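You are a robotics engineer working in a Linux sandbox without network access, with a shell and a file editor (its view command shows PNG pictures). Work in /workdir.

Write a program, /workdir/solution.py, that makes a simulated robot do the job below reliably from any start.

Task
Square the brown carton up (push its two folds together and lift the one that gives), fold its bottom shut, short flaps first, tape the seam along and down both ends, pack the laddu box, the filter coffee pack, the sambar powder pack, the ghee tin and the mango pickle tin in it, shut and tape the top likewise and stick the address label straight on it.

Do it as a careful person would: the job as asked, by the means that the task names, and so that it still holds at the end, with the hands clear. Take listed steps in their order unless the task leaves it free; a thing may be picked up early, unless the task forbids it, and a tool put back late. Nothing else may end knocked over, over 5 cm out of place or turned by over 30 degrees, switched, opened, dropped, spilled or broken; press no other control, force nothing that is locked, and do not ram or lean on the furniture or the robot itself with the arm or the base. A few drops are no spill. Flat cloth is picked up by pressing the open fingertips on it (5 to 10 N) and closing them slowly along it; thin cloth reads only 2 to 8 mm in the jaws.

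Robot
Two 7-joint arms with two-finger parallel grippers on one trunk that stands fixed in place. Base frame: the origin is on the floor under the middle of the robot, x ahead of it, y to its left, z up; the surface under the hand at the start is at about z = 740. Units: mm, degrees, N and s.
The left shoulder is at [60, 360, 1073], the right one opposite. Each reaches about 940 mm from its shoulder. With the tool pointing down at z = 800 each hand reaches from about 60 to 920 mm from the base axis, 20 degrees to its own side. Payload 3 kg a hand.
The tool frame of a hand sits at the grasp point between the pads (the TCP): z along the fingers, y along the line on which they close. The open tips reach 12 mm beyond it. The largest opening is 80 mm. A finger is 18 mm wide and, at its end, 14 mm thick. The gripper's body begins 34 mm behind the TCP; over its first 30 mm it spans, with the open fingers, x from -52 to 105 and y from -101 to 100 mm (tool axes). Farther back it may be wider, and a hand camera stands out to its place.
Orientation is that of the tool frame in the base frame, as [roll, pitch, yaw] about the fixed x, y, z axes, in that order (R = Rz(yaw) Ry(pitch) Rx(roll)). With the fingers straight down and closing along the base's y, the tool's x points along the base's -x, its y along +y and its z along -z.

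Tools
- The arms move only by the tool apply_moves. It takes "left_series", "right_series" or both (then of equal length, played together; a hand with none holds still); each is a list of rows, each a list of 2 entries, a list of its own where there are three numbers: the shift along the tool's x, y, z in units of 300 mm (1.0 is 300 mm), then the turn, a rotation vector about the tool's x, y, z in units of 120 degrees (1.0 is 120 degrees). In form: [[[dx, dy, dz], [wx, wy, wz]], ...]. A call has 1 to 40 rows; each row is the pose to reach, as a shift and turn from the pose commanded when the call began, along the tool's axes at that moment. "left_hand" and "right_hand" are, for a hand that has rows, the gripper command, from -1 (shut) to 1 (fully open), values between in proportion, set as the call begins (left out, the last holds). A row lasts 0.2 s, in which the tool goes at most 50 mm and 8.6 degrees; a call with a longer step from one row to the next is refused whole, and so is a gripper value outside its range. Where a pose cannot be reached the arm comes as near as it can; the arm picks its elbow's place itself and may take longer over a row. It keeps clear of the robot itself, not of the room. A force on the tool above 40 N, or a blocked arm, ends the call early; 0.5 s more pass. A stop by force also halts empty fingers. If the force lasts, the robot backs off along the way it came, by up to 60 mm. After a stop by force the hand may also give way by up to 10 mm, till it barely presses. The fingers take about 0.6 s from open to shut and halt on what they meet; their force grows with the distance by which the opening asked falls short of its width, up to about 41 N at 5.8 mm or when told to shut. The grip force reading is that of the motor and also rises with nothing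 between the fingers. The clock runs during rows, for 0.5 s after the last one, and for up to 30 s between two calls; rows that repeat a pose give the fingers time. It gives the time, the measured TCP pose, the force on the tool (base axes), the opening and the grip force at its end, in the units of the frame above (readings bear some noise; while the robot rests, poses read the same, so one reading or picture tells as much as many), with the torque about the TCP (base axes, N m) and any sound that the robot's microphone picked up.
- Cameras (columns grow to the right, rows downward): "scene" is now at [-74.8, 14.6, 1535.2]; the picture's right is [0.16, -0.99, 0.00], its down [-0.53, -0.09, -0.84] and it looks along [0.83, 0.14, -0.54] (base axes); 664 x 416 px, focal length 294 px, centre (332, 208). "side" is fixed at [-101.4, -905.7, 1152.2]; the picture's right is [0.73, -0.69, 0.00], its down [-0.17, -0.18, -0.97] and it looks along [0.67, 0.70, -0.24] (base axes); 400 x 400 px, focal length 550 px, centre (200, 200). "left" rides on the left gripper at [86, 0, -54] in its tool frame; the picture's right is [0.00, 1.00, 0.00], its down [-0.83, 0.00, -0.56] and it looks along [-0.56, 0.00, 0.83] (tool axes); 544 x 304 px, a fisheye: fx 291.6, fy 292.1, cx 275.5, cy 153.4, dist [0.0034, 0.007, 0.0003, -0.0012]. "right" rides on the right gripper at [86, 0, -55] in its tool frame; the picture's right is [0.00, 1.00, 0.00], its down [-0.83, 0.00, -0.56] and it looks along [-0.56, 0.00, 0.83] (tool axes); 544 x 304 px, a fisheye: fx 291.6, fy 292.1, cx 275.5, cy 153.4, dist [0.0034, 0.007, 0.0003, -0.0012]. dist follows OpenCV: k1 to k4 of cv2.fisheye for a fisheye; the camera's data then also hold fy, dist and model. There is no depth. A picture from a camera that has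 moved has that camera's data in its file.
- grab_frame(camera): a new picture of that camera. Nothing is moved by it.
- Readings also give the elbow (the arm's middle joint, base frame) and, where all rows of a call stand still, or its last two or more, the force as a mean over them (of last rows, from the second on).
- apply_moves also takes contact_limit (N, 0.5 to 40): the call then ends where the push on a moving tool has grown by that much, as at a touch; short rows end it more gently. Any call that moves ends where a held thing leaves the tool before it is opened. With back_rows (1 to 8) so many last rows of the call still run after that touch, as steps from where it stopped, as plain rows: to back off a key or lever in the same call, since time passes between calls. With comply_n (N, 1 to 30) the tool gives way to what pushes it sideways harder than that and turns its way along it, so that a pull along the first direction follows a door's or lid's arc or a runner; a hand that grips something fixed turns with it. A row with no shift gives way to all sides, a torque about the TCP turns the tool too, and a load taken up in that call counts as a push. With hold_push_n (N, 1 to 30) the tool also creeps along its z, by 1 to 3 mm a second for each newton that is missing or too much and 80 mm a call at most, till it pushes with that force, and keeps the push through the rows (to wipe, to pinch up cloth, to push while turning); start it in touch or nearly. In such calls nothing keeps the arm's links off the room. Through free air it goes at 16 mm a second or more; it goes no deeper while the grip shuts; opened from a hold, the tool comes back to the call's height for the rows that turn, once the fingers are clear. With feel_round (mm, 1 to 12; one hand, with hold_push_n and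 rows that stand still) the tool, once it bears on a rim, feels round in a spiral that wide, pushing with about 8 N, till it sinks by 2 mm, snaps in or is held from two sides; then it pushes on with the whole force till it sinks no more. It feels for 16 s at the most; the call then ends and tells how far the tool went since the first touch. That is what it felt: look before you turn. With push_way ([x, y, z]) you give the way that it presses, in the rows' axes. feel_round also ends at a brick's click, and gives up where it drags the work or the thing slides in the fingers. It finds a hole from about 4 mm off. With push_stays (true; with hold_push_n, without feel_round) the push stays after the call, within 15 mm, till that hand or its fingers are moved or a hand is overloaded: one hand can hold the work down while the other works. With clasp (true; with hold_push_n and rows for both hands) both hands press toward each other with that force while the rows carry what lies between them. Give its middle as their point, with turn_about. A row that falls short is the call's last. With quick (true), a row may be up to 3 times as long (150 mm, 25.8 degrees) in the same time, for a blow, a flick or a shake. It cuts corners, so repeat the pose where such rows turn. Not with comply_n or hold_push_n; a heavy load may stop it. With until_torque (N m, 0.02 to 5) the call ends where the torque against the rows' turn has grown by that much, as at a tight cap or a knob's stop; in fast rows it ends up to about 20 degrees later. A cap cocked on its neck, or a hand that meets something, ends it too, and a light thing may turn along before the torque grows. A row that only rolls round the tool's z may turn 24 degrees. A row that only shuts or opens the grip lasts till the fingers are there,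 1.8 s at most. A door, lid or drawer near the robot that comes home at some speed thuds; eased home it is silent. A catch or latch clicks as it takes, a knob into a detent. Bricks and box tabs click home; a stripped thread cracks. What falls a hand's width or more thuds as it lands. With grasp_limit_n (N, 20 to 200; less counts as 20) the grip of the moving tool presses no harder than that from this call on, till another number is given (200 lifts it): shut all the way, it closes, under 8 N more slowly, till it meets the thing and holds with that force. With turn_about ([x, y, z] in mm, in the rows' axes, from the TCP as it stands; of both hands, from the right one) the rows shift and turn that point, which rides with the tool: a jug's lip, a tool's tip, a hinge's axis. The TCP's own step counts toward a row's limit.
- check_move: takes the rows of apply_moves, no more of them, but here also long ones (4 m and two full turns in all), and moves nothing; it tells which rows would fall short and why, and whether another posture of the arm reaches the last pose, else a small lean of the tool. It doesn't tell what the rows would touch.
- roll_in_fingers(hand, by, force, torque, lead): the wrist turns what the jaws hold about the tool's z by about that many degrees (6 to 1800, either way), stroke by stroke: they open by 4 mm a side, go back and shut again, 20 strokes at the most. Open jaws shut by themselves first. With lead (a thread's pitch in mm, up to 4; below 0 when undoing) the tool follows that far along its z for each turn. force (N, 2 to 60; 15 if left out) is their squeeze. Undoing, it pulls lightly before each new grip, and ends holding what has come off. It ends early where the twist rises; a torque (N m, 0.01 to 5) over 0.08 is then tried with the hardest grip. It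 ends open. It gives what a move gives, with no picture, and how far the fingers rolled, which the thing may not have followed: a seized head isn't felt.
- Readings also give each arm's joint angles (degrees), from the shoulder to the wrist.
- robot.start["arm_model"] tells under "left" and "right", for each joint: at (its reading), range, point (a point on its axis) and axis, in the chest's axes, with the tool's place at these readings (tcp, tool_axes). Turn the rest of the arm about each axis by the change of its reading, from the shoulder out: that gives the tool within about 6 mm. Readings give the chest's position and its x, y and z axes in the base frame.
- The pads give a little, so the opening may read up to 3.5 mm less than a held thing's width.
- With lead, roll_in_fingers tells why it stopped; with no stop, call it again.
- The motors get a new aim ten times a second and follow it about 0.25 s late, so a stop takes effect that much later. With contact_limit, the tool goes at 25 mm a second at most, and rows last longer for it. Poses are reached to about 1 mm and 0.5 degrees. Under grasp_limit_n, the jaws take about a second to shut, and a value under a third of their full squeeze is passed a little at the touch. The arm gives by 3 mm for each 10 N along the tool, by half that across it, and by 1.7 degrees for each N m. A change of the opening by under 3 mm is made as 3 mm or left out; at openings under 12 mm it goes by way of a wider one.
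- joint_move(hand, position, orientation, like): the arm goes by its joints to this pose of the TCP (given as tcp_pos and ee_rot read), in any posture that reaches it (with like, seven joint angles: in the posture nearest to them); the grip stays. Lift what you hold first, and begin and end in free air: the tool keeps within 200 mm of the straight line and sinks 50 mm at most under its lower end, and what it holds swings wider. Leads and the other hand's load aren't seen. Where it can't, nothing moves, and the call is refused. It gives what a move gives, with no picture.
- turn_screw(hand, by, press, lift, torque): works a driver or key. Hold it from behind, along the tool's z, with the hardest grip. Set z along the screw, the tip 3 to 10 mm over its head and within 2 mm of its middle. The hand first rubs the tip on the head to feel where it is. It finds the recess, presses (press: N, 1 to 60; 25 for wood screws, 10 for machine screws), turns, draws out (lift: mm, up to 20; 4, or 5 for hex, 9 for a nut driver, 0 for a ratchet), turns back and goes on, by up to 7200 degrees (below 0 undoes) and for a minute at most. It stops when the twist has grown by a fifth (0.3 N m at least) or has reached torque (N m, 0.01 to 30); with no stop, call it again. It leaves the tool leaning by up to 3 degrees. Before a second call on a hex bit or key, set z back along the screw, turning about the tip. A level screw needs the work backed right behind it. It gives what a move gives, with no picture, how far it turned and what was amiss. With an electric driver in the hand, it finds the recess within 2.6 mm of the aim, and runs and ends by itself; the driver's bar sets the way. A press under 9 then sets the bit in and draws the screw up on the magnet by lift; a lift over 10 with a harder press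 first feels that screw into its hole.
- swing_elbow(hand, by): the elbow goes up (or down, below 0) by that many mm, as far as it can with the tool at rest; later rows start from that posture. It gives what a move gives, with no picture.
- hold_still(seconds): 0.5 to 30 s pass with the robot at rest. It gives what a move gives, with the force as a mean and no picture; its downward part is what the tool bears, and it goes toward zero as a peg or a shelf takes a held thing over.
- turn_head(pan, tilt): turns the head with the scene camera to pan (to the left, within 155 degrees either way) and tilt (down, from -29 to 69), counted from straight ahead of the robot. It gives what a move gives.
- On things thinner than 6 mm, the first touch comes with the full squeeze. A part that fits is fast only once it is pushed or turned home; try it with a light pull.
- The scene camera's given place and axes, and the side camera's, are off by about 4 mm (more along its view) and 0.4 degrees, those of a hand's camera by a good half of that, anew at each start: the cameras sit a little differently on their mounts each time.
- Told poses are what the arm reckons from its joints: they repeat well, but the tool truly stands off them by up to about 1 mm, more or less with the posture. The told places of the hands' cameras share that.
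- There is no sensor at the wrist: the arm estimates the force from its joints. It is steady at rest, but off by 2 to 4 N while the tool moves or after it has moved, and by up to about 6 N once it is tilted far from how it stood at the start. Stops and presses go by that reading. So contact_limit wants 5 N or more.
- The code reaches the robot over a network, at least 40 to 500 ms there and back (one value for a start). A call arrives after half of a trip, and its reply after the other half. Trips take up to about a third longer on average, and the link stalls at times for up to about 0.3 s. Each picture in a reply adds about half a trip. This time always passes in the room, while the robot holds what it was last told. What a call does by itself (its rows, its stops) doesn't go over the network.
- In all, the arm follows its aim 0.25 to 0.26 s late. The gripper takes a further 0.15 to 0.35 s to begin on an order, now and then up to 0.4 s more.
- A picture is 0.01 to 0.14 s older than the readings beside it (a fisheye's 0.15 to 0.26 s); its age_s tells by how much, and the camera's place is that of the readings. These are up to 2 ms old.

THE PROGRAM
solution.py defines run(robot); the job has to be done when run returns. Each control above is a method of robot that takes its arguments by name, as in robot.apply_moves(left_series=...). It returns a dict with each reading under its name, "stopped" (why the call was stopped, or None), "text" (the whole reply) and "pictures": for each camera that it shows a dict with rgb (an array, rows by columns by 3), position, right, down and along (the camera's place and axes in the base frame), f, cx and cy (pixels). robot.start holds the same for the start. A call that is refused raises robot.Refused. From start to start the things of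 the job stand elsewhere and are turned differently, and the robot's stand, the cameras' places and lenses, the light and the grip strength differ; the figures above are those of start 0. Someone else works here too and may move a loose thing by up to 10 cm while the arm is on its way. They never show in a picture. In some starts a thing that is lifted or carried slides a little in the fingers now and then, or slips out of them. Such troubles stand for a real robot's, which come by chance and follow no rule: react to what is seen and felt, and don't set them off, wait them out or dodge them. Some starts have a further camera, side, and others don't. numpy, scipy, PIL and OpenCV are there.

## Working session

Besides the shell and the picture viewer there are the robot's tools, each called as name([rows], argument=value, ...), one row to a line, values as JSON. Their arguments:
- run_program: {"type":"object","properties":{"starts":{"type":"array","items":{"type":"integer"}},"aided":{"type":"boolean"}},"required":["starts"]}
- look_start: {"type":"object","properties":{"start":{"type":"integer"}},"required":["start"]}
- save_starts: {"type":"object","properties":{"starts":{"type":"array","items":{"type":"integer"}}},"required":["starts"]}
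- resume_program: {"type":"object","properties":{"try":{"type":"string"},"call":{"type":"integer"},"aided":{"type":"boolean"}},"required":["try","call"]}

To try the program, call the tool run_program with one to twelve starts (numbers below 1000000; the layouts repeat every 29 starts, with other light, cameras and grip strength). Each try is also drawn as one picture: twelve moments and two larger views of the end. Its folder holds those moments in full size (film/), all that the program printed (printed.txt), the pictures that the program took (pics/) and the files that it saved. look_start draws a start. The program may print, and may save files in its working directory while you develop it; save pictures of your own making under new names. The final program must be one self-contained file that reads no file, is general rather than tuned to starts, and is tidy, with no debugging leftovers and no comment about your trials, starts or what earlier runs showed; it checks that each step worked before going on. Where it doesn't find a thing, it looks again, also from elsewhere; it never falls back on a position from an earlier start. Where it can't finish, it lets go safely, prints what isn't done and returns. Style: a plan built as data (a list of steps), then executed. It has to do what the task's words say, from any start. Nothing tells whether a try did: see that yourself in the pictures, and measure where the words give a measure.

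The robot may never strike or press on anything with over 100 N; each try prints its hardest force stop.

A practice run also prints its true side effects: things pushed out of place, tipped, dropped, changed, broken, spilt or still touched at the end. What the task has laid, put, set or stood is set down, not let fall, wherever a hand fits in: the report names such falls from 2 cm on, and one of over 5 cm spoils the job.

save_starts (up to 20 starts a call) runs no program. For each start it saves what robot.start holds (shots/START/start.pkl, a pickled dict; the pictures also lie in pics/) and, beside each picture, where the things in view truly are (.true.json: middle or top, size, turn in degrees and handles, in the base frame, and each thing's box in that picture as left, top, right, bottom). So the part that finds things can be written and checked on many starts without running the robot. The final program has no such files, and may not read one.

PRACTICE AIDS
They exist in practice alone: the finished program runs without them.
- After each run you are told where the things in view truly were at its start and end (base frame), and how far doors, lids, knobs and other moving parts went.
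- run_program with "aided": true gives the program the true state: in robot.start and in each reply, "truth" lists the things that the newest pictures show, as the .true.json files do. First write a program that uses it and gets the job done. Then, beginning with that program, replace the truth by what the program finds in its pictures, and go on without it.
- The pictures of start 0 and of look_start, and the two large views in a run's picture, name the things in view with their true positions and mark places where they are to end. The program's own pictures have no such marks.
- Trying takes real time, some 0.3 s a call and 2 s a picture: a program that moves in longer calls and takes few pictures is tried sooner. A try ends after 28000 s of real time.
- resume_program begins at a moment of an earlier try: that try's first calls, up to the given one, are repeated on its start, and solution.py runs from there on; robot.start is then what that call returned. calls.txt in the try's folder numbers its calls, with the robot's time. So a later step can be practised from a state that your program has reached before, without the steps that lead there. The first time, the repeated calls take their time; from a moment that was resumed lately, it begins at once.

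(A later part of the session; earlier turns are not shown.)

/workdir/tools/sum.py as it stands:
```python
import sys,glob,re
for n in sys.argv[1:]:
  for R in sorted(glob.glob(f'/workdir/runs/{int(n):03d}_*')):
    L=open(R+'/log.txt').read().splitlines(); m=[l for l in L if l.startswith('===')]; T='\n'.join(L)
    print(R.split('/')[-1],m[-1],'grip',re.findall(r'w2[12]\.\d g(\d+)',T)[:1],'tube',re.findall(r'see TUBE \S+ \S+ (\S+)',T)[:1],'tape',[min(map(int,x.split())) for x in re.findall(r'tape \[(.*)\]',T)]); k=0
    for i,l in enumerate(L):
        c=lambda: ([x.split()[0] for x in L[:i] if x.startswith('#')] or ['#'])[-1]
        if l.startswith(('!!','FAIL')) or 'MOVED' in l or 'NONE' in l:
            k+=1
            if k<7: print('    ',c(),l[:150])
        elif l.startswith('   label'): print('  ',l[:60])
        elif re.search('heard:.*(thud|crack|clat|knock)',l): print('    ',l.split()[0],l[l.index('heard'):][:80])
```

run_program(starts=[116,117,118,119,120,121,122,123,124,125], aided=true)

```text
start 116: the program ran to its end; ended at 907 s after 355 calls; force stops 0; side effects: none; picture: runs/111_start116/film.png
truly, at the start (base frame, mm): brown carton middle [691.0, -83.0, 742.0], turned -103.0 degrees; laddu box middle [623.0, 234.0, 757.0], turned 3.0 degrees; brown carton inside top [648.0, -74.0, 818.0], turned -103.0 degrees; filter coffee pack middle [640.0, 134.0, 758.0], turned -11.0 degrees; sambar powder pack middle [863.0, 215.0, 755.0], turned 23.0 degrees; ghee tin middle [741.0, 135.0, 760.0], turned -68.0 degrees; mango pickle tin middle [884.0, 97.0, 760.0], turned -103.0 degrees; address label middle [912.0, -229.0, 815.0], turned -107.0 degrees; brown carton back wall middle [659.0, -230.0, 751.0], turned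 to 178.0 degrees (shut 90.0, open 0.0); brown carton back bottom flap middle [572.0, -210.0, 751.0], turned to 0.0 degrees (shut 90.0, open 0.0); brown carton back top flap middle [745.0, -249.0, 751.0], turned to 0.0 degrees (shut 90.0, open 0.0); brown carton right bottom flap middle [568.0, -245.0, 744.0], turned to -0.0 degrees (shut 90.0, open 0.0); brown carton left wall middle [699.0, -49.0, 748.0], turned to 2.0 degrees (shut 90.0, open 0.0); brown carton front bottom flap middle [605.0, -64.0, 742.0], turned to 0.0 degrees (shut 90.0, open 0.0); brown carton front top flap middle [778.0, -103.0, 742.0], turned to 0.0 degrees (shut 90.0, open 0.0); brown carton left bottom flap middle [616.0, -31.0, 748.0], turned to 0.0 degrees (shut 90.0, open 0.0)
truly, at the end (base frame, mm): brown carton middle [588.0, -189.0, 866.0], turned -95.0 degrees; laddu box middle [623.0, 234.0, 757.0], turned 3.0 degrees; brown carton inside top [664.0, -195.0, 911.0], turned -95.0 degrees; filter coffee pack middle [640.0, 134.0, 758.0], turned -11.0 degrees; sambar powder pack middle [863.0, 215.0, 755.0], turned 23.0 degrees; ghee tin middle [741.0, 135.0, 760.0], turned -68.0 degrees; mango pickle tin middle [775.0, 226.0, 760.0], turned -96.0 degrees; address label middle [912.0, -229.0, 815.0], turned -107.0 degrees; brown carton right bottom flap middle [659.0, -270.0, 913.0], turned to 90.0 degrees (shut 90.0, open 0.0); brown carton front bottom flap middle [626.0, -192.0, 917.0], turned to 90.3 degrees (shut 90.0, open 0.0); brown carton back bottom flap middle [703.0, -202.0, 917.0], turned to 90.3 degrees (shut 90.0, open 0.0); brown carton right wall middle [655.0, -308.0, 866.0], turned to 88.8 degrees (shut 90.0, open 0.0); brown carton left bottom flap middle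 [670.0, -123.0, 913.0], turned to 90.0 degrees (shut 90.0, open 0.0); brown carton back wall middle [741.0, -205.0, 866.0], turned to 91.2 degrees (shut 90.0, open 0.0); brown carton left wall middle [674.0, -85.0, 866.0], turned to 88.8 degrees (shut 90.0, open 0.0); brown carton right top flap middle [655.0, -308.0, 782.0], turned to -0.0 degrees (shut 90.0, open 0.0)
truly, parts that move: brown carton back wall turns from 90 (shut) to 0 (open) degrees: 178 at the start, 45.6 to 178 on the way, 91.2 at the end; brown carton back bottom flap turns from 90 (shut) to 0 (open) degrees: 0 at the start, 0 to 90.3 on the way, 90.3 at the end; brown carton back top flap turns from 90 (shut) to 0 (open) degrees: 0 at the start, 0 to 2.4 on the way, 1.4 at the end; brown carton right bottom flap turns from 90 (shut) to 0 (open) degrees: -0 at the start, -0 to 133.8 on the way, 90 at the end; brown carton left wall turns from 90 (shut) to 0 (open) degrees: 2 at the start, 2 to 134.4 on the way, 88.8 at the end; brown carton front bottom flap turns from 90 (shut) to 0 (open) degrees: 0 at the start, 0 to 90.3 on the way, 90.3 at the end; brown carton front top flap turns from 90 (shut) to 0 (open) degrees: 0 at the start, 0 to 3.5 on the way, 0.5 at the end; brown carton left bottom flap turns from 90 (shut) to 0 (open) degrees: 0 at the start, 0 to 142.6 on the way, 90 at the end
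Trouble in 'tape the bottom': the left hand fell short of its pose
Trouble in 'tape the bottom': the left hand fell short of its pose
Trouble in 'tape the bottom': the left hand fell short of its pose
Trouble in 'tape the bottom': the left hand fell short of its pose
Trouble in 'tape the bottom': the left hand fell short of its pose
Trouble in 'tape the bottom': the left hand fell short of its pose

start 117: the program ran to its end; ended at 816 s after 409 calls; force stops 0; side effects: none; picture: runs/111_start117/film.png
truly, at the start (base frame, mm): brown carton middle [692.0, -106.0, 742.0], turned -77.0 degrees; laddu box middle [633.0, 288.0, 757.0], turned 5.0 degrees; brown carton inside top [649.0, -116.0, 818.0], turned -77.0 degrees; filter coffee pack middle [658.0, 123.0, 758.0], turned -9.0 degrees; sambar powder pack middle [823.0, 266.0, 755.0], turned -9.0 degrees; ghee tin middle [758.0, 144.0, 760.0], turned -66.0 degrees; mango pickle tin middle [868.0, 174.0, 760.0], turned -81.0 degrees; address label middle [894.0, -286.0, 815.0], turned -86.0 degrees; brown carton back bottom flap middle [638.0, -272.0, 751.0], turned to 0.0 degrees (shut 90.0, open 0.0); brown carton front bottom flap middle [606.0, -125.0, 742.0], turned to 0.0 degrees (shut 90.0, open 0.0); brown carton left bottom flap middle [602.0, -90.0, 748.0], turned to 0.0 degrees (shut 90.0, open 0.0); brown carton right bottom flap middle [650.0, -305.0, 744.0], turned to -0.0 degrees (shut 90.0, open 0.0); brown carton back wall middle [725.0, -252.0, 751.0], turned to 178.0 degrees (shut 90.0, open 0.0); brown carton left wall middle [685.0, -72.0, 748.0], turned to 2.0 degrees (shut 90.0, open 0.0); brown carton back top flap middle [812.0, -233.0, 751.0], turned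 to 0.0 degrees (shut 90.0, open 0.0); brown carton left top flap middle [767.0, -53.0, 748.0], turned to 0.0 degrees (shut 90.0, open 0.0)
truly, at the end (base frame, mm): brown carton middle [755.0, -139.0, 792.0], turned -94.0 degrees; laddu box middle [680.0, -176.0, 764.0], turned -4.0 degrees; filter coffee pack middle [686.0, -91.0, 765.0], turned -4.0 degrees; sambar powder pack middle [686.0, -92.0, 798.0], turned -3.0 degrees; mango pickle tin middle [708.0, -173.0, 802.0], turned -75.0 degrees; address label middle [894.0, -286.0, 815.0], turned -86.0 degrees; brown carton right top flap middle [672.0, -209.0, 841.0], turned to 87.6 degrees (shut 90.0, open 0.0); brown carton back top flap middle [629.0, -133.0, 869.0], turned to 47.7 degrees (shut 90.0, open 0.0); brown carton front top flap middle [727.0, -137.0, 869.0], turned to 46.4 degrees (shut 90.0, open 0.0); brown carton left top flap middle [684.0, -62.0, 841.0], turned to 87.5 degrees (shut 90.0, open 0.0); brown carton right wall middle [670.0, -247.0, 792.0], turned to 88.9 degrees (shut 90.0, open 0.0); brown carton left wall middle [686.0, -24.0, 792.0], turned to 88.9 degrees (shut 90.0, open 0.0); brown carton back wall middle [601.0, -131.0, 792.0], turned to 91.1 degrees (shut 90.0, open 0.0)
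truly, parts that move: brown carton back bottom flap turns from 90 (shut) to 0 (open) degrees: 0 at the start, -0.4 to 90.3 on the way, 90 at the end; brown carton front bottom flap turns from 90 (shut) to 0 (open) degrees: 0 at the start, 0 to 90.3 on the way, 90 at the end; brown carton left bottom flap turns from 90 (shut) to 0 (open) degrees: 0 at the start, 0 to 130.5 on the way, 89.7 at the end; brown carton right bottom flap turns from 90 (shut) to 0 (open) degrees: -0 at the start, -0.1 to 143.7 on the way, 89.7 at the end; brown carton back wall turns from 90 (shut) to 0 (open) degrees: 178 at the start, 45.6 to 178 on the way, 91.1 at the end; brown carton left wall turns from 90 (shut) to 0 (open) degrees: 2 at the start, 2 to 134.4 on the way, 88.9 at the end; brown carton back top flap turns from 90 (shut) to 0 (open) degrees: 0 at the start, -100.9 to 90 on the way, 47.7 at the end; brown carton left top flap turns from 90 (shut) to 0 (open) degrees: 0 at the start, -103.7 to 103 on the way, 87.5 at the end
Trouble in 'tape the top': the arm stopped: stopped in row 22 (right hand): the held thing left the tool; the commanded pose is now the measured one
Trouble in 'tape the top': the right hand fell short of its pose
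Trouble in 'tape the top': the right hand fell short of its pose
Trouble in 'tape the top': the right hand fell short of its pose
Trouble in 'tape the top': the right hand fell short of its pose
Trouble in 'tape the top': the right hand fell short of its pose

start 118: the program ran to its end; ended at 678 s after 341 calls; force stops 0; side effects: none; picture: runs/111_start118/film.png
truly, at the start (base frame, mm): brown carton middle [678.0, -86.0, 742.0], turned -83.0 degrees; laddu box middle [645.0, 296.0, 757.0], turned 11.0 degrees; brown carton inside top [634.0, -91.0, 818.0], turned -83.0 degrees; filter coffee pack middle [660.0, 121.0, 758.0], turned -2.0 degrees; sambar powder pack middle [839.0, 240.0, 755.0], turned -23.0 degrees; ghee tin middle [753.0, 148.0, 760.0], turned -94.0 degrees; mango pickle tin middle [843.0, 135.0, 760.0], turned -89.0 degrees; address label middle [901.0, -281.0, 815.0], turned -118.0 degrees; brown carton back bottom flap middle [608.0, -245.0, 751.0], turned to 0.0 degrees (shut 90.0, open 0.0); brown carton back wall middle [696.0, -234.0, 751.0], turned to 178.0 degrees (shut 90.0, open 0.0); brown carton front bottom flap middle [590.0, -96.0, 742.0], turned to 0.0 degrees (shut 90.0, open 0.0); brown carton left bottom flap middle [590.0, -61.0, 748.0], turned to 0.0 degrees (shut 90.0, open 0.0); brown carton back top flap middle [784.0, -224.0, 751.0], turned to 0.0 degrees (shut 90.0, open 0.0); brown carton left wall middle [674.0, -51.0, 748.0], turned to 2.0 degrees (shut 90.0, open 0.0); brown carton front top flap middle [766.0, -75.0, 742.0], turned to 0.0 degrees (shut 90.0, open 0.0); brown carton left top flap middle [758.0, -41.0, 748.0], turned to 0.0 degrees (shut 90.0, open 0.0)
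truly, at the end (base frame, mm): brown carton middle [743.0, -263.0, 792.0], turned -104.0 degrees; laddu box middle [670.0, -291.0, 765.0], turned -12.0 degrees; brown carton inside top [668.0, -245.0, 748.0], turned -104.0 degrees; filter coffee pack middle [663.0, 111.0, 758.0], turned -12.0 degrees; sambar powder pack middle [839.0, 240.0, 755.0], turned -23.0 degrees; ghee tin middle [753.0, 148.0, 760.0], turned -94.0 degrees; mango pickle tin middle [843.0, 135.0, 760.0], turned -89.0 degrees; address label middle [901.0, -281.0, 815.0], turned -118.0 degrees; brown carton right top flap middle [634.0, -386.0, 863.0], turned to -52.0 degrees (shut 90.0, open 0.0); brown carton back top flap middle [564.0, -225.0, 867.0], turned to -50.6 degrees (shut 90.0, open 0.0); brown carton front top flap middle [771.0, -271.0, 867.0], turned to -50.4 degrees (shut 90.0, open 0.0); brown carton right wall middle [640.0, -356.0, 792.0], turned to 87.5 degrees (shut 90.0, open 0.0); brown carton back wall middle [592.0, -232.0, 792.0], turned to 92.5 degrees (shut 90.0, open 0.0); brown carton left top flap middle [702.0, -103.0, 850.0], turned to -73.1 degrees (shut 90.0, open 0.0); brown carton right bottom flap middle [648.0, -319.0, 746.0], turned to 89.9 degrees (shut 90.0, open 0.0); brown carton back bottom flap middle [629.0, -242.0, 742.0], turned to 90.2 degrees (shut 90.0, open 0.0)
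truly, parts that move: brown carton back bottom flap turns from 90 (shut) to 0 (open) degrees: 0 at the start, -0.6 to 90.3 on the way, 90.2 at the end; brown carton back wall turns from 90 (shut) to 0 (open) degrees: 178 at the start, 45 to 178 on the way, 92.5 at the end; brown carton front bottom flap turns from 90 (shut) to 0 (open) degrees: 0 at the start, 0 to 90.4 on the way, 90.2 at the end; brown carton left bottom flap turns from 90 (shut) to 0 (open) degrees: 0 at the start, 0 to 137.8 on the way, 89.9 at the end; brown carton back top flap turns from 90 (shut) to 0 (open) degrees: 0 at the start, -101.6 to 1.9 on the way, -50.6 at the end; brown carton left wall turns from 90 (shut) to 0 (open) degrees: 2 at the start, 2 to 135 on the way, 87.5 at the end; brown carton front top flap turns from 90 (shut) to 0 (open) degrees: 0 at the start, -101 to 2.4 on the way, -50.4 at the end; brown carton left top flap turns from 90 (shut) to 0 (open) degrees: 0 at the start, -129.8 to 0 on the way, -73.1 at the end
Trouble in 'pack the laddu box': the arm stopped: stopped in row 5 (left hand): the held thing left the tool; the commanded pose is now the measured one
Trouble in 'pack the filter coffee pack': the arm stopped: stopped in row 7 (left hand): the held thing left the tool; the commanded pose is now the measured one
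Trouble in 'pack the filter coffee pack': the left hand fell short of its pose
Trouble in letting go: the arm stopped: stopped in row 20 (left hand): the held thing left the tool; the commanded pose is now the measured one
Trouble in 'pack the filter coffee pack': the left hand fell short of its pose
Trouble in 'pack the filter coffee pack': the left hand fell short of its pose

start 119: the program ran to its end; ended at 867 s after 380 calls; force stops 0; side effects: none; picture: runs/111_start119/film.png
truly, at the start (base frame, mm): brown carton middle [735.0, -113.0, 742.0], turned -123.0 degrees; laddu box middle [654.0, 303.0, 757.0], turned 23.0 degrees; brown carton inside top [698.0, -88.0, 818.0], turned -123.0 degrees; filter coffee pack middle [651.0, 181.0, 758.0], turned -22.0 degrees; sambar powder pack middle [797.0, 273.0, 755.0], turned -3.0 degrees; ghee tin middle [795.0, 99.0, 760.0], turned -91.0 degrees; mango pickle tin middle [866.0, 195.0, 760.0], turned -86.0 degrees; address label middle [897.0, -261.0, 815.0], turned -88.0 degrees; brown carton back bottom flap middle [579.0, -189.0, 751.0], turned to 0.0 degrees (shut 90.0, open 0.0); brown carton right bottom flap middle [563.0, -221.0, 744.0], turned to -0.0 degrees (shut 90.0, open 0.0); brown carton back wall middle [653.0, -238.0, 751.0], turned to 178.0 degrees (shut 90.0, open 0.0); brown carton front bottom flap middle [661.0, -64.0, 742.0], turned to 0.0 degrees (shut 90.0, open 0.0); brown carton back top flap middle [727.0, -287.0, 751.0], turned to 0.0 degrees (shut 90.0, open 0.0); brown carton left bottom flap middle [683.0, -37.0, 748.0], turned to 0.0 degrees (shut 90.0, open 0.0); brown carton left wall middle [754.0, -83.0, 748.0], turned to 2.0 degrees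 (shut 90.0, open 0.0); brown carton front top flap middle [809.0, -161.0, 742.0], turned to 0.0 degrees (shut 90.0, open 0.0)
truly, at the end (base frame, mm): brown carton middle [758.0, -83.0, 792.0], turned -96.0 degrees; address label middle [651.0, -76.0, 845.0], turned -6.0 degrees; brown carton left top flap middle [690.0, -3.0, 839.0], turned to 89.9 degrees (shut 90.0, open 0.0); brown carton right top flap middle [674.0, -150.0, 839.0], turned to 89.9 degrees (shut 90.0, open 0.0); brown carton back top flap middle [643.0, -74.0, 843.0], turned to 90.2 degrees (shut 90.0, open 0.0); brown carton left wall middle [693.0, 35.0, 792.0], turned to 88.7 degrees (shut 90.0, open 0.0); brown carton front top flap middle [720.0, -79.0, 843.0], turned to 90.2 degrees (shut 90.0, open 0.0); brown carton right wall middle [670.0, -188.0, 792.0], turned to 88.7 degrees (shut 90.0, open 0.0); brown carton back wall middle [605.0, -70.0, 792.0], turned to 91.3 degrees (shut 90.0, open 0.0); red tape gun middle [740.0, -472.0, 769.0], turned 3.0 degrees
truly, parts that move: brown carton back bottom flap turns from 90 (shut) to 0 (open) degrees: 0 at the start, 0 to 90.3 on the way, 90 at the end; brown carton right bottom flap turns from 90 (shut) to 0 (open) degrees: -0 at the start, -0.1 to 139.9 on the way, 89.7 at the end; brown carton back wall turns from 90 (shut) to 0 (open) degrees: 178 at the start, 45 to 178 on the way, 91.3 at the end; brown carton front bottom flap turns from 90 (shut) to 0 (open) degrees: 0 at the start, 0 to 90.3 on the way, 90 at the end; brown carton back top flap turns from 90 (shut) to 0 (open) degrees: 0 at the start, -100.9 to 90.3 on the way, 90.2 at the end; brown carton left bottom flap turns from 90 (shut) to 0 (open) degrees: 0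 at the start, 0 to 135.7 on the way, 89.7 at the end; brown carton left wall turns from 90 (shut) to 0 (open) degrees: 2 at the start, 2 to 135 on the way, 88.7 at the end; brown carton front top flap turns from 90 (shut) to 0 (open) degrees: 0 at the start, -101 to 90.3 on the way, 90.2 at the end

start 120: the program ran to its end; ended at 1033 s after 458 calls; force stops 0; side effects: none; picture: runs/111_start120/film.png
truly, at the start (base frame, mm): brown carton middle [671.0, -128.0, 742.0], turned -88.0 degrees; laddu box middle [702.0, 211.0, 757.0], turned -15.0 degrees; brown carton inside top [627.0, -130.0, 818.0], turned -88.0 degrees; filter coffee pack middle [702.0, 62.0, 758.0], turned 18.0 degrees; sambar powder pack middle [827.0, 226.0, 755.0], turned -6.0 degrees; ghee tin middle [804.0, 50.0, 760.0], turned -96.0 degrees; mango pickle tin middle [881.0, 113.0, 760.0], turned -80.0 degrees; address label middle [963.0, -311.0, 815.0], turned -118.0 degrees; brown carton back bottom flap middle [588.0, -281.0, 751.0], turned to 0.0 degrees (shut 90.0, open 0.0); brown carton right bottom flap middle [593.0, -316.0, 744.0], turned to -0.0 degrees (shut 90.0, open 0.0); brown carton back wall middle [676.0, -278.0, 751.0], turned to 178.0 degrees (shut 90.0, open 0.0); brown carton right wall middle [678.0, -313.0, 744.0], turned to 2.0 degrees (shut 90.0, open 0.0); brown carton front bottom flap middle [583.0, -131.0, 742.0], turned to 0.0 degrees (shut 90.0, open 0.0); brown carton left bottom flap middle [585.0, -96.0, 748.0], turned to 0.0 degrees (shut 90.0, open 0.0); brown carton back top flap middle [765.0, -275.0, 751.0], turned to 0.0 degrees (shut 90.0, open 0.0); brown carton right top flap middle [762.0, -310.0, 744.0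], turned to -0.0 degrees (shut 90.0, open 0.0)
truly, at the end (base frame, mm): brown carton middle [761.0, 70.0, 792.0], turned -93.0 degrees; address label middle [650.0, 70.0, 845.0], turned -3.0 degrees; brown carton back top flap middle [645.0, 73.0, 843.0], turned to 90.2 degrees (shut 90.0, open 0.0); brown carton left top flap middle [689.0, 146.0, 839.0], turned to 89.9 degrees (shut 90.0, open 0.0); brown carton front top flap middle [723.0, 72.0, 843.0], turned to 90.2 degrees (shut 90.0, open 0.0); brown carton right top flap middle [679.0, -1.0, 839.0], turned to 89.9 degrees (shut 90.0, open 0.0); brown carton back wall middle [607.0, 76.0, 792.0], turned to 91.3 degrees (shut 90.0, open 0.0); brown carton left wall middle [691.0, 184.0, 792.0], turned to 88.7 degrees (shut 90.0, open 0.0); brown carton right wall middle [678.0, -39.0, 792.0], turned to 88.7 degrees (shut 90.0, open 0.0)
truly, parts that move: brown carton back bottom flap turns from 90 (shut) to 0 (open) degrees: 0 at the start, 0 to 90.3 on the way, 90 at the end; brown carton right bottom flap turns from 90 (shut) to 0 (open) degrees: -0 at the start, -0.1 to 136 on the way, 89.7 at the end; brown carton back wall turns from 90 (shut) to 0 (open) degrees: 178 at the start, 45 to 178 on the way, 91.3 at the end; brown carton right wall turns from 90 (shut) to 0 (open) degrees: 2 at the start, 2 to 135 on the way, 88.7 at the end; brown carton front bottom flap turns from 90 (shut) to 0 (open) degrees: 0 at the start, 0 to 90.3 on the way, 90 at the end; brown carton left bottom flap turns from 90 (shut) to 0 (open) degrees: 0 at the start, 0 to 137.5 on the way, 89.7 at the end; brown carton back top flap turns from 90 (shut) to 0 (open) degrees: 0 at the start, -101 to 90.3 on the way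, 90.2 at the end; brown carton right top flap turns from 90 (shut) to 0 (open) degrees: -0 at the start, -103.8 to 101.7 on the way, 89.9 at the end
Trouble in 'clear the work area': the arm stopped: stopped in row 3 (left hand): the held thing left the tool; the commanded pose is now the measured one
Trouble in 'pack the filter coffee pack': the left hand fell short of its pose

start 121: the program ran to its end; ended at 963 s after 393 calls; force stops 0; side effects: none; picture: runs/111_start121/film.png
truly, at the start (base frame, mm): brown carton middle [678.0, -94.0, 742.0], turned -96.0 degrees; laddu box middle [629.0, 221.0, 757.0], turned -1.0 degrees; brown carton inside top [634.0, -90.0, 818.0], turned -96.0 degrees; filter coffee pack middle [651.0, 107.0, 758.0], turned 5.0 degrees; sambar powder pack middle [868.0, 180.0, 755.0], turned 28.0 degrees; ghee tin middle [756.0, 130.0, 760.0], turned -103.0 degrees; mango pickle tin middle [889.0, 64.0, 760.0], turned -63.0 degrees; address label middle [914.0, -191.0, 815.0], turned -107.0 degrees; brown carton back bottom flap middle [574.0, -234.0, 751.0], turned to 0.0 degrees (shut 90.0, open 0.0); brown carton right bottom flap middle [575.0, -270.0, 744.0], turned to -0.0 degrees (shut 90.0, open 0.0); brown carton back wall middle [663.0, -243.0, 751.0], turned to 178.0 degrees (shut 90.0, open 0.0); brown carton back top flap middle [751.0, -252.0, 751.0], turned to 0.0 degrees (shut 90.0, open 0.0); brown carton front bottom flap middle [590.0, -85.0, 742.0], turned to 0.0 degrees (shut 90.0, open 0.0); brown carton left bottom flap middle [597.0, -51.0, 748.0], turned to 0.0 degrees (shut 90.0, open 0.0); brown carton left wall middle [681.0, -59.0, 748.0], turned to 2.0 degrees (shut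 90.0, open 0.0); brown carton front top flap middle [766.0, -103.0, 742.0], turned to 0.0 degrees (shut 90.0, open 0.0)
truly, at the end (base frame, mm): brown carton middle [762.0, 83.0, 792.0], turned -95.0 degrees; address label middle [649.0, 87.0, 845.0], turned -6.0 degrees; brown carton back top flap middle [646.0, 88.0, 843.0], turned to 90.1 degrees (shut 90.0, open 0.0); brown carton left top flap middle [692.0, 160.0, 839.0], turned to 89.8 degrees (shut 90.0, open 0.0); brown carton front top flap middle [724.0, 86.0, 843.0], turned to 90.1 degrees (shut 90.0, open 0.0); brown carton right top flap middle [678.0, 14.0, 839.0], turned to 89.8 degrees (shut 90.0, open 0.0); brown carton back wall middle [608.0, 91.0, 792.0], turned to 91.6 degrees (shut 90.0, open 0.0); brown carton left wall middle [694.0, 198.0, 792.0], turned to 88.4 degrees (shut 90.0, open 0.0); brown carton right wall middle [676.0, -25.0, 792.0], turned to 88.4 degrees (shut 90.0, open 0.0); red tape gun middle [766.0, -471.0, 769.0], turned -8.0 degrees
truly, parts that move: brown carton back bottom flap turns from 90 (shut) to 0 (open) degrees: 0 at the start, 0 to 90.3 on the way, 90 at the end; brown carton right bottom flap turns from 90 (shut) to 0 (open) degrees: -0 at the start, -0.1 to 136.2 on the way, 89.7 at the end; brown carton back wall turns from 90 (shut) to 0 (open) degrees: 178 at the start, 45 to 178 on the way, 91.6 at the end; brown carton back top flap turns from 90 (shut) to 0 (open) degrees: 0 at the start, -101 to 90.2 on the way, 90.1 at the end; brown carton front bottom flap turns from 90 (shut) to 0 (open) degrees: 0 at the start, 0 to 90.3 on the way, 90 at the end; brown carton left bottom flap turns from 90 (shut) to 0 (open) degrees: 0 at the start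, 0 to 140.7 on the way, 89.7 at the end; brown carton left wall turns from 90 (shut) to 0 (open) degrees: 2 at the start, 2 to 135 on the way, 88.4 at the end; brown carton front top flap turns from 90 (shut) to 0 (open) degrees: 0 at the start, -102 to 90.2 on the way, 90.1 at the end

start 122: the program ran to its end; ended at 935 s after 372 calls; force stops 0; side effects: none; picture: runs/111_start122/film.png
truly, at the start (base frame, mm): brown carton middle [699.0, -58.0, 742.0], turned -105.0 degrees; laddu box middle [612.0, 271.0, 757.0], turned 4.0 degrees; brown carton inside top [656.0, -46.0, 818.0], turned -105.0 degrees; filter coffee pack middle [630.0, 131.0, 758.0], turned 6.0 degrees; sambar powder pack middle [757.0, 293.0, 755.0], turned -29.0 degrees; ghee tin middle [782.0, 161.0, 760.0], turned -59.0 degrees; mango pickle tin middle [879.0, 143.0, 760.0], turned -126.0 degrees; address label middle [959.0, -299.0, 815.0], turned -104.0 degrees; brown carton back bottom flap middle [574.0, -179.0, 751.0], turned to 0.0 degrees (shut 90.0, open 0.0); brown carton back wall middle [659.0, -203.0, 751.0], turned to 178.0 degrees (shut 90.0, open 0.0); brown carton front bottom flap middle [613.0, -34.0, 742.0], turned to 0.0 degrees (shut 90.0, open 0.0); brown carton left bottom flap middle [627.0, -2.0, 748.0], turned to 0.0 degrees (shut 90.0, open 0.0); brown carton left wall middle [708.0, -24.0, 748.0], turned to 2.0 degrees (shut 90.0, open 0.0); brown carton back top flap middle [745.0, -226.0, 751.0], turned to 0.0 degrees (shut 90.0, open 0.0); brown carton front top flap middle [785.0, -82.0, 742.0], turned to 0.0 degrees (shut 90.0, open 0.0); brown carton left top flap middle [790.0, -47.0, 748.0], turned to 0.0 degrees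 (shut 90.0, open 0.0)
truly, at the end (base frame, mm): brown carton middle [758.0, -34.0, 792.0], turned -93.0 degrees; address label middle [647.0, -36.0, 845.0], turned -3.0 degrees; brown carton left top flap middle [686.0, 43.0, 839.0], turned to 89.9 degrees (shut 90.0, open 0.0); brown carton back top flap middle [643.0, -30.0, 843.0], turned to 90.2 degrees (shut 90.0, open 0.0); brown carton front top flap middle [720.0, -32.0, 843.0], turned to 90.2 degrees (shut 90.0, open 0.0); brown carton left wall middle [687.0, 81.0, 792.0], turned to 89.0 degrees (shut 90.0, open 0.0); brown carton back wall middle [605.0, -28.0, 792.0], turned to 91.0 degrees (shut 90.0, open 0.0); brown carton right top flap middle [677.0, -104.0, 839.0], turned to 89.9 degrees (shut 90.0, open 0.0); brown carton right wall middle [675.0, -143.0, 792.0], turned to 89.0 degrees (shut 90.0, open 0.0)
truly, parts that move: brown carton back bottom flap turns from 90 (shut) to 0 (open) degrees: 0 at the start, -0.2 to 90.3 on the way, 90 at the end; brown carton back wall turns from 90 (shut) to 0 (open) degrees: 178 at the start, 45 to 178 on the way, 91 at the end; brown carton front bottom flap turns from 90 (shut) to 0 (open) degrees: 0 at the start, 0 to 90.3 on the way, 90 at the end; brown carton left bottom flap turns from 90 (shut) to 0 (open) degrees: 0 at the start, 0 to 139.1 on the way, 89.7 at the end; brown carton left wall turns from 90 (shut) to 0 (open) degrees: 2 at the start, 2 to 135 on the way, 89 at the end; brown carton back top flap turns from 90 (shut) to 0 (open) degrees: 0 at the start, -101.5 to 90.3 on the way, 90.2 at the end; brown carton front top flap turns from 90 (shut) to 0 (open) degrees: 0 at the start, -101.3 to 90.3 on the way, 90.2 at the end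; brown carton left top flap turns from 90 (shut) to 0 (open) degrees: 0 at the start, -103.8 to 102.1 on the way, 89.9 at the end

start 123: the program ran to its end; ended at 462 s after 215 calls; force stops 0; side effects: none; picture: runs/111_start123/film.png
truly, at the start (base frame, mm): brown carton middle [690.0, -77.0, 742.0], turned -105.0 degrees; laddu box middle [640.0, 273.0, 757.0], turned 21.0 degrees; brown carton inside top [647.0, -66.0, 818.0], turned -105.0 degrees; filter coffee pack middle [645.0, 107.0, 758.0], turned 4.0 degrees; sambar powder pack middle [819.0, 269.0, 755.0], turned -13.0 degrees; ghee tin middle [747.0, 169.0, 760.0], turned -93.0 degrees; mango pickle tin middle [841.0, 146.0, 760.0], turned -59.0 degrees; address label middle [897.0, -246.0, 815.0], turned -94.0 degrees; brown carton back wall middle [651.0, -222.0, 751.0], turned to 178.0 degrees (shut 90.0, open 0.0); brown carton back bottom flap middle [565.0, -199.0, 751.0], turned to 0.0 degrees (shut 90.0, open 0.0); brown carton back top flap middle [737.0, -245.0, 751.0], turned to 0.0 degrees (shut 90.0, open 0.0); brown carton left bottom flap middle [618.0, -21.0, 748.0], turned to 0.0 degrees (shut 90.0, open 0.0); brown carton front bottom flap middle [605.0, -54.0, 742.0], turned to 0.0 degrees (shut 90.0, open 0.0); brown carton left wall middle [700.0, -43.0, 748.0], turned to 2.0 degrees (shut 90.0, open 0.0); brown carton front top flap middle [776.0, -101.0, 742.0], turned to 0.0 degrees (shut 90.0, open 0.0); brown carton left top flap middle [782.0, -66.0, 748.0], turned to 0.0 degrees (shut 90.0, open 0.0)
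truly, at the end (base frame, mm): brown carton middle [737.0, -210.0, 792.0], turned -105.0 degrees; laddu box middle [619.0, 180.0, 757.0], turned 24.0 degrees; brown carton inside top [663.0, -191.0, 748.0], turned -105.0 degrees; filter coffee pack middle [645.0, 106.0, 758.0], turned 4.0 degrees; sambar powder pack middle [819.0, 269.0, 755.0], turned -13.0 degrees; ghee tin middle [747.0, 169.0, 760.0], turned -93.0 degrees; mango pickle tin middle [841.0, 146.0, 760.0], turned -59.0 degrees; address label middle [897.0, -246.0, 815.0], turned -94.0 degrees; brown carton right top flap middle [627.0, -329.0, 863.0], turned to -51.9 degrees (shut 90.0, open 0.0); brown carton back top flap middle [560.0, -166.0, 867.0], turned to -50.5 degrees (shut 90.0, open 0.0); brown carton front top flap middle [766.0, -218.0, 867.0], turned to -50.5 degrees (shut 90.0, open 0.0); brown carton left top flap middle [698.0, -54.0, 863.0], turned to -51.8 degrees (shut 90.0, open 0.0); brown carton right wall middle [634.0, -300.0, 792.0], turned to 89.2 degrees (shut 90.0, open 0.0); brown carton back wall middle [588.0, -173.0, 792.0], turned to 90.8 degrees (shut 90.0, open 0.0); brown carton right bottom flap middle [643.0, -263.0, 746.0], turned to 89.9 degrees (shut 90.0, open 0.0); brown carton left wall middle [691.0, -84.0, 792.0], turned to 89.2 degrees (shut 90.0, open 0.0)
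truly, parts that move: brown carton back wall turns from 90 (shut) to 0 (open) degrees: 178 at the start, 45 to 178 on the way, 90.8 at the end; brown carton back bottom flap turns from 90 (shut) to 0 (open) degrees: 0 at the start, 0 to 90.3 on the way, 90.2 at the end; brown carton back top flap turns from 90 (shut) to 0 (open) degrees: 0 at the start, -101 to 2.2 on the way, -50.5 at the end; brown carton left bottom flap turns from 90 (shut) to 0 (open) degrees: 0 at the start, 0 to 142.3 on the way, 89.9 at the end; brown carton front bottom flap turns from 90 (shut) to 0 (open) degrees: 0 at the start, 0 to 90.3 on the way, 90.2 at the end; brown carton left wall turns from 90 (shut) to 0 (open) degrees: 2 at the start, 2 to 135 on the way, 89.2 at the end; brown carton front top flap turns from 90 (shut) to 0 (open) degrees: 0 at the start, -101 to 2.5 on the way, -50.5 at the end; brown carton left top flap turns from 90 (shut) to 0 (open) degrees: 0 at the start, -103.5 to 0 on the way, -51.8 at the end
Trouble in 'pack the laddu box': the hand has landed on the laddu box
Trouble in 'pack the laddu box': the hand has landed on the laddu box
Trouble in 'pack the laddu box': the hand has landed on the laddu box
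Trouble in 'pack the laddu box': the hand has landed on the laddu box

start 124: the program ran to its end; ended at 430 s after 221 calls; force stops 0; side effects: none; picture: runs/111_start124/film.png
truly, at the start (base frame, mm): laddu box middle [622.0, 257.0, 757.0], turned 33.0 degrees; brown carton inside top [664.0, -85.0, 818.0], turned -108.0 degrees; filter coffee pack middle [617.0, 112.0, 758.0], turned 15.0 degrees; sambar powder pack middle [824.0, 225.0, 755.0], turned 23.0 degrees; ghee tin middle [766.0, 112.0, 760.0], turned -89.0 degrees; mango pickle tin middle [852.0, 111.0, 760.0], turned -107.0 degrees; address label middle [944.0, -317.0, 815.0], turned -70.0 degrees; brown carton back bottom flap middle [576.0, -214.0, 751.0], turned to 0.0 degrees (shut 90.0, open 0.0); brown carton right bottom flap middle [569.0, -249.0, 744.0], turned to -0.0 degrees (shut 90.0, open 0.0); brown carton back wall middle [660.0, -241.0, 751.0], turned to 178.0 degrees (shut 90.0, open 0.0); brown carton right wall middle [649.0, -275.0, 744.0], turned to 2.0 degrees (shut 90.0, open 0.0); brown carton left bottom flap middle [637.0, -39.0, 748.0], turned to 0.0 degrees (shut 90.0, open 0.0); brown carton front bottom flap middle [622.0, -71.0, 742.0], turned to 0.0 degrees (shut 90.0, open 0.0); brown carton back top flap middle [745.0, -269.0, 751.0], turned to 0.0 degrees (shut 90.0, open 0.0); brown carton right top flap middle [730.0, -301.0, 744.0], turned to -0.0 degrees (shut 90.0, open 0.0); brown carton left wall middle [717.0, -65.0, 748.0], turned to 2.0 degrees (shut 90.0, open 0.0)
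truly, at the end (base frame, mm): brown carton middle [584.0, -175.0, 866.0], turned -94.0 degrees; laddu box middle [622.0, 257.0, 757.0], turned 33.0 degrees; brown carton inside top [661.0, -181.0, 911.0], turned -94.0 degrees; filter coffee pack middle [617.0, 112.0, 758.0], turned 15.0 degrees; sambar powder pack middle [824.0, 225.0, 755.0], turned 23.0 degrees; ghee tin middle [766.0, 112.0, 760.0], turned -89.0 degrees; mango pickle tin middle [852.0, 111.0, 760.0], turned -107.0 degrees; address label middle [944.0, -317.0, 815.0], turned -70.0 degrees; brown carton right bottom flap middle [656.0, -256.0, 913.0], turned to 90.0 degrees (shut 90.0, open 0.0); brown carton front bottom flap middle [622.0, -178.0, 917.0], turned to 90.3 degrees (shut 90.0, open 0.0); brown carton right wall middle [652.0, -294.0, 866.0], turned to 88.9 degrees (shut 90.0, open 0.0); brown carton back bottom flap middle [699.0, -187.0, 917.0], turned to 90.3 degrees (shut 90.0, open 0.0); brown carton left bottom flap middle [666.0, -109.0, 913.0], turned to 90.0 degrees (shut 90.0, open 0.0); brown carton back wall middle [737.0, -190.0, 866.0], turned to 91.1 degrees (shut 90.0, open 0.0); brown carton left wall middle [670.0, -71.0, 866.0], turned to 88.9 degrees (shut 90.0, open 0.0); brown carton right top flap middle [652.0, -294.0, 782.0], turned to -0.0 degrees (shut 90.0, open 0.0)
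truly, parts that move: brown carton back bottom flap turns from 90 (shut) to 0 (open) degrees: 0 at the start, -0.1 to 90.3 on the way, 90.3 at the end; brown carton right bottom flap turns from 90 (shut) to 0 (open) degrees: -0 at the start, -0.1 to 138.8 on the way, 90 at the end; brown carton back wall turns from 90 (shut) to 0 (open) degrees: 178 at the start, 45 to 178 on the way, 91.1 at the end; brown carton right wall turns from 90 (shut) to 0 (open) degrees: 2 at the start, 2 to 135 on the way, 88.9 at the end; brown carton left bottom flap turns from 90 (shut) to 0 (open) degrees: 0 at the start, 0 to 137 on the way, 90 at the end; brown carton front bottom flap turns from 90 (shut) to 0 (open) degrees: 0 at the start, 0 to 90.3 on the way, 90.3 at the end; brown carton back top flap turns from 90 (shut) to 0 (open) degrees: 0 at the start, 0 to 1.2 on the way, 1.2 at the end; brown carton right top flap turns from 90 (shut) to 0 (open) degrees: -0 at the start, -0 to -0 on the way, -0 at the end
Trouble in 'tape the bottom': the arm stopped: stopped in row 20 (right hand): the held thing left the tool; the commanded pose is now the measured one
Trouble in 'tape the bottom': the right hand fell short of its pose
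Trouble in 'tape the bottom': the right hand fell short of its pose
Trouble in 'tape the bottom': the right hand fell short of its pose
Trouble in 'tape the bottom': the right hand fell short of its pose
Trouble in 'tape the bottom': the right hand fell short of its pose

start 125: the program ran to its end; ended at 533 s after 264 calls; force stops 1, the hardest at 40 N; side effects: none; picture: runs/111_start125/film.png
truly, at the start (base frame, mm): laddu box middle [657.0, 213.0, 757.0], turned -1.0 degrees; brown carton inside top [706.0, -75.0, 818.0], turned -120.0 degrees; filter coffee pack middle [613.0, 106.0, 758.0], turned -2.0 degrees; sambar powder pack middle [813.0, 245.0, 755.0], turned -13.0 degrees; ghee tin middle [715.0, 109.0, 760.0], turned -109.0 degrees; mango pickle tin middle [843.0, 130.0, 760.0], turned -78.0 degrees; address label middle [903.0, -305.0, 815.0], turned -82.0 degrees; brown carton back bottom flap middle [593.0, -183.0, 751.0], turned to 0.0 degrees (shut 90.0, open 0.0); brown carton right bottom flap middle [578.0, -215.0, 744.0], turned to -0.0 degrees (shut 90.0, open 0.0); brown carton back wall middle [670.0, -227.0, 751.0], turned to 178.0 degrees (shut 90.0, open 0.0); brown carton front bottom flap middle [667.0, -53.0, 742.0], turned to 0.0 degrees (shut 90.0, open 0.0); brown carton back top flap middle [747.0, -271.0, 751.0], turned to 0.0 degrees (shut 90.0, open 0.0); brown carton left bottom flap middle [688.0, -24.0, 748.0], turned to 0.0 degrees (shut 90.0, open 0.0); brown carton left wall middle [762.0, -67.0, 748.0], turned to 2.0 degrees (shut 90.0, open 0.0); brown carton front top flap middle [821.0, -141.0, 742.0], turned to 0.0 degrees (shut 90.0, open 0.0); brown carton left top flap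 middle [835.0, -109.0, 748.0], turned to 0.0 degrees (shut 90.0, open 0.0)
truly, at the end (base frame, mm): brown carton middle [738.0, -210.0, 792.0], turned -105.0 degrees; laddu box middle [662.0, -237.0, 765.0], turned -14.0 degrees; brown carton inside top [664.0, -190.0, 748.0], turned -105.0 degrees; filter coffee pack middle [608.0, 9.0, 758.0], turned 1.0 degrees; sambar powder pack middle [813.0, 245.0, 755.0], turned -13.0 degrees; ghee tin middle [715.0, 109.0, 760.0], turned -109.0 degrees; mango pickle tin middle [843.0, 130.0, 760.0], turned -78.0 degrees; address label middle [903.0, -305.0, 815.0], turned -82.0 degrees; brown carton right top flap middle [627.0, -329.0, 863.0], turned to -51.7 degrees (shut 90.0, open 0.0); brown carton back top flap middle [557.0, -164.0, 862.0], turned to -59.8 degrees (shut 90.0, open 0.0); brown carton front top flap middle [766.0, -218.0, 867.0], turned to -50.7 degrees (shut 90.0, open 0.0); brown carton left top flap middle [699.0, -55.0, 864.0], turned to -50.3 degrees (shut 90.0, open 0.0); brown carton right wall middle [635.0, -299.0, 792.0], turned to 89.2 degrees (shut 90.0, open 0.0); brown carton back wall middle [589.0, -173.0, 792.0], turned to 90.8 degrees (shut 90.0, open 0.0); brown carton right bottom flap middle [644.0, -262.0, 746.0], turned to 89.9 degrees (shut 90.0, open 0.0); brown carton left wall middle [692.0, -83.0, 792.0], turned to 89.2 degrees (shut 90.0, open 0.0)
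truly, parts that move: brown carton back bottom flap turns from 90 (shut) to 0 (open) degrees: 0 at the start, 0 to 90.3 on the way, 90.2 at the end; brown carton right bottom flap turns from 90 (shut) to 0 (open) degrees: -0 at the start, -0.1 to 143.8 on the way, 89.9 at the end; brown carton back wall turns from 90 (shut) to 0 (open) degrees: 178 at the start, 45 to 178 on the way, 90.8 at the end; brown carton front bottom flap turns from 90 (shut) to 0 (open) degrees: 0 at the start, 0 to 90.3 on the way, 90.2 at the end; brown carton back top flap turns from 90 (shut) to 0 (open) degrees: 0 at the start, -111.6 to 1.6 on the way, -59.8 at the end; brown carton left bottom flap turns from 90 (shut) to 0 (open) degrees: 0 at the start, 0 to 131.9 on the way, 89.9 at the end; brown carton left wall turns from 90 (shut) to 0 (open) degrees: 2 at the start, 2 to 135 on the way, 89.2 at the end; brown carton front top flap turns from 90 (shut) to 0 (open) degrees: 0 at the start, -101.4 to 3.4 on the way, -50.7 at the end
Trouble in 'pack the filter coffee pack': the arm stopped: stopped in row 8 (left hand): the held thing left the tool; the commanded pose is now the measured one
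Trouble in 'pack the filter coffee pack': the filter coffee pack is not square in the jaws
Trouble in 'pack the filter coffee pack': the hand has landed on the filter coffee pack
Trouble in 'pack the filter coffee pack': the hand has landed on the filter coffee pack
```

```bash
cd /workdir; python3 tools/sum.py 111
```

```text
111_start116 === tape the bottom @94 t=192 real=208 grip ['40'] tube ['[-20]'] tape []
     #117 !! Trouble in 'tape the bottom': the left hand fell short of its pose
     #161 !! Trouble in 'tape the bottom': the left hand fell short of its pose
     #205 !! Trouble in 'tape the bottom': the left hand fell short of its pose
     #249 !! Trouble in 'tape the bottom': the left hand fell short of its pose
     #293 !! Trouble in 'tape the bottom': the left hand fell short of its pose
     #337 !! Trouble in 'tape the bottom': the left hand fell short of its pose
111_start117 === tape the top @282 t=618 real=713 grip ['40'] tube ['[-12]'] tape [30, 75, 100]
     #293 !! Trouble in 'tape the top': the arm stopped: stopped in row 22 (right hand): the held thing left the tool; the commanded pose is now the measured on
     #315 !! Trouble in 'tape the top': the right hand fell short of its pose
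     #336 !! Trouble in 'tape the top': the right hand fell short of its pose
     #357 !! Trouble in 'tape the top': the right hand fell short of its pose
     #378 !! Trouble in 'tape the top': the right hand fell short of its pose
     #399 !! Trouble in 'tape the top': the right hand fell short of its pose
111_start118 === pack the filter coffee pack @206 t=444 real=513 grip ['20'] tube ['[-14]'] tape [32, 77, 105]
     #173 !! Trouble in 'pack the laddu box': the arm stopped: stopped in row 5 (left hand): the held thing left the tool; the commanded pose is now the measure
     #218 heard: thud
     #218 !! Trouble in 'pack the filter coffee pack': the arm stopped: stopped in row 7 (left hand): the held thing left the tool; the commanded pose is now th
     #236    see filter coffee pack [669,13] -10.3  m0.99 s1.00 err[ 0.1 -0.7] -0.3 MOVED 109
     #261    see UPRIGHT_SPREAD [674,-253] -12.8 [56,51,66,67] m0.89 s0.96 err[ 7.9 -7.1] 1.2 MOVED 59
     #267 !! Trouble in 'pack the filter coffee pack': the left hand fell short of its pose
     #274 heard: thud
     #274 !! Trouble in letting go: the arm stopped: stopped in row 20 (left hand): the held thing left the tool; the commanded pose is now the measured one
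111_start119 === end @378 t=866 real=993 grip ['31'] tube ['[-17]'] tape [30, 71, 97, 22, 75, 91]
      label [-30.9  -2.5   0. ] 89.91760076024434 0.954662
      label [-30.1  -2.3   0. ] 89.6669545877304 0.95172036
      label [-31.2  -2.4   0. ] 89.70534018550259 0.96249294
111_start120 === end @456 t=1032 real=1137 grip ['23'] tube ['[-13]'] tape [35, 74, 90, 34, 89, 86]
     #22 heard: thud
     #22 !! Trouble in 'clear the work area': the arm stopped: stopped in row 3 (left hand): the held thing left the tool; the commanded pose is now the measur
     #250 !! Trouble in 'pack the filter coffee pack': the left hand fell short of its pose
      label [-32.7  -4.6   0. ] 89.48187458173146 0.97492325
      label [-32.8  -4.8   0. ] 89.6002702139146 0.96929157
      label [-32.1  -5.2   0. ] 89.73700202632278 0.97515893
111_start121 === end @391 t=962 real=1071 grip ['24'] tube ['[-18]'] tape [32, 84, 108, 27, 83, 99]
      label [-34.7  -4.    0. ] 89.10452720825984 0.96126425
      label [-34.5  -3.4   0. ] 89.18549124286554 0.97474456
      label [-34.4  -3.3   0. ] 89.17137945778384 0.9753061
111_start122 === end @370 t=934 real=1064 grip ['25'] tube ['[-13]'] tape [32, 81, 98, 29, 82, 93]
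      label [-33.5  -7.9   0. ] 89.5951040877325 0.97964275
      label [-33.4  -7.4   0. ] 89.69865647231953 0.9717371
      label [-33.7  -7.4   0. ] 89.40061738024201 0.9860835
111_start123 === pack the laddu box @155 t=365 real=418 grip ['31'] tube ['[-16]'] tape [29, 80, 102]
     #161 !! Trouble in 'pack the laddu box': the hand has landed on the laddu box
     #172    see laddu box [619,179] 23.1  m0.92 s0.69 err[ 0.  -0.8] -0.9 MOVED 95
     #177 !! Trouble in 'pack the laddu box': the hand has landed on the laddu box
     #191 !! Trouble in 'pack the laddu box': the hand has landed on the laddu box
     #205 !! Trouble in 'pack the laddu box': the hand has landed on the laddu box
     #213 FAIL pack the laddu box
111_start124 === tape the bottom @80 t=168 real=186 grip ['34'] tube ['[-14]'] tape []
     #111 !! Trouble in 'tape the bottom': the arm stopped: stopped in row 20 (right hand): the held thing left the tool; the commanded pose is now the measured
     #133 !! Trouble in 'tape the bottom': the right hand fell short of its pose
     #153 !! Trouble in 'tape the bottom': the right hand fell short of its pose
     #173 !! Trouble in 'tape the bottom': the right hand fell short of its pose
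     #193 !! Trouble in 'tape the bottom': the right hand fell short of its pose
     #211 !! Trouble in 'tape the bottom': the right hand fell short of its pose
111_start125 === pack the filter coffee pack @181 t=403 real=449 grip ['44'] tube ['[-18]'] tape [32, 77, 90]
     #192 heard: thud
     #192 !! Trouble in 'pack the filter coffee pack': the arm stopped: stopped in row 8 (left hand): the held thing left the tool; the commanded pose is now th
     #214 !! Trouble in 'pack the filter coffee pack': the filter coffee pack is not square in the jaws
     #225    see filter coffee pack [607,5] -0.0  m0.98 s0.93 err[-0.7 -3.5] -1.0 MOVED 95
     #235 !! Trouble in 'pack the filter coffee pack': the hand has landed on the filter coffee pack
     #254 !! Trouble in 'pack the filter coffee pack': the hand has landed on the filter coffee pack
     #262 FAIL pack the filter coffee pack
```

```bash
cd /workdir; p(){ awk -v a="#$2 " -v n=$3 'index($0,a)==1{f=1} f&&n-->0' runs/$1/log.txt | cut -c1-${4:-230}; }; declare -f p > pl.sh; echo 'p "$@"' >> pl.sh; chmod +x pl.sh; echo 116; p 111_start116 110 14; echo 117; p 111_start117 291 34;
```

```text
116
#110 (lF[0,3,20]) R[652,-267,1105] e[0,0,4]/0 F[3,3,10] | C[581,-183,866]-4  red[651,-287,1076]-94t90  heard: rrrip
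#111 L[663,-137,956] (rF[4,3,11]) | C[581,-183,866]-4  
#112 L[600,480,1150] (rF[4,4,10]) | C[582,-183,866]-4  
#113 R[671,-42,1076] F[4,3,4] | C[584,-184,866]-4  red[668,-76,1066]-95t90  heard: rrrrrrip
#114 R[676,14,1073] F[4,4,6] | C[584,-184,866]-4  red[673,-20,1064]-95t90  heard: rrip
#115 R[683,101,988] F[3,4,-2] | C[587,-184,866]-5  red[681,67,995]-95t90 
#116 L[664,-126,990] e[0,0,39]/0 w0.0 g22 q[11,58,54,59,-45,78,0] R[684,100,988] F[3,6,-2] w22.0 g40 | C[587,-184,866]-5   left hand out of reach, approached as far as the arm can: row 25 (row 25: the arm would meet the other arm;
#117 L[560,400,1230] | C[587,-184,866]-5  
!! Trouble in 'tape the bottom': the left hand fell short of its pose
#120 R[684,100,988] F[4,5,-2] w22.0 g40 | C[587,-184,866]-5  
#121 L[560,400,1230] w14.0 | C[587,-184,866]-5  
#122 L[560,400,1230] | C[587,-184,866]-5  
#123 R[684,100,1078] F[4,6,-4] | C[587,-184,866]-5  red[681,66,1086]-95t90 
#124 L[600,480,1150] (rF[5,6,-3]) | C[587,-184,866]-5  
117
```

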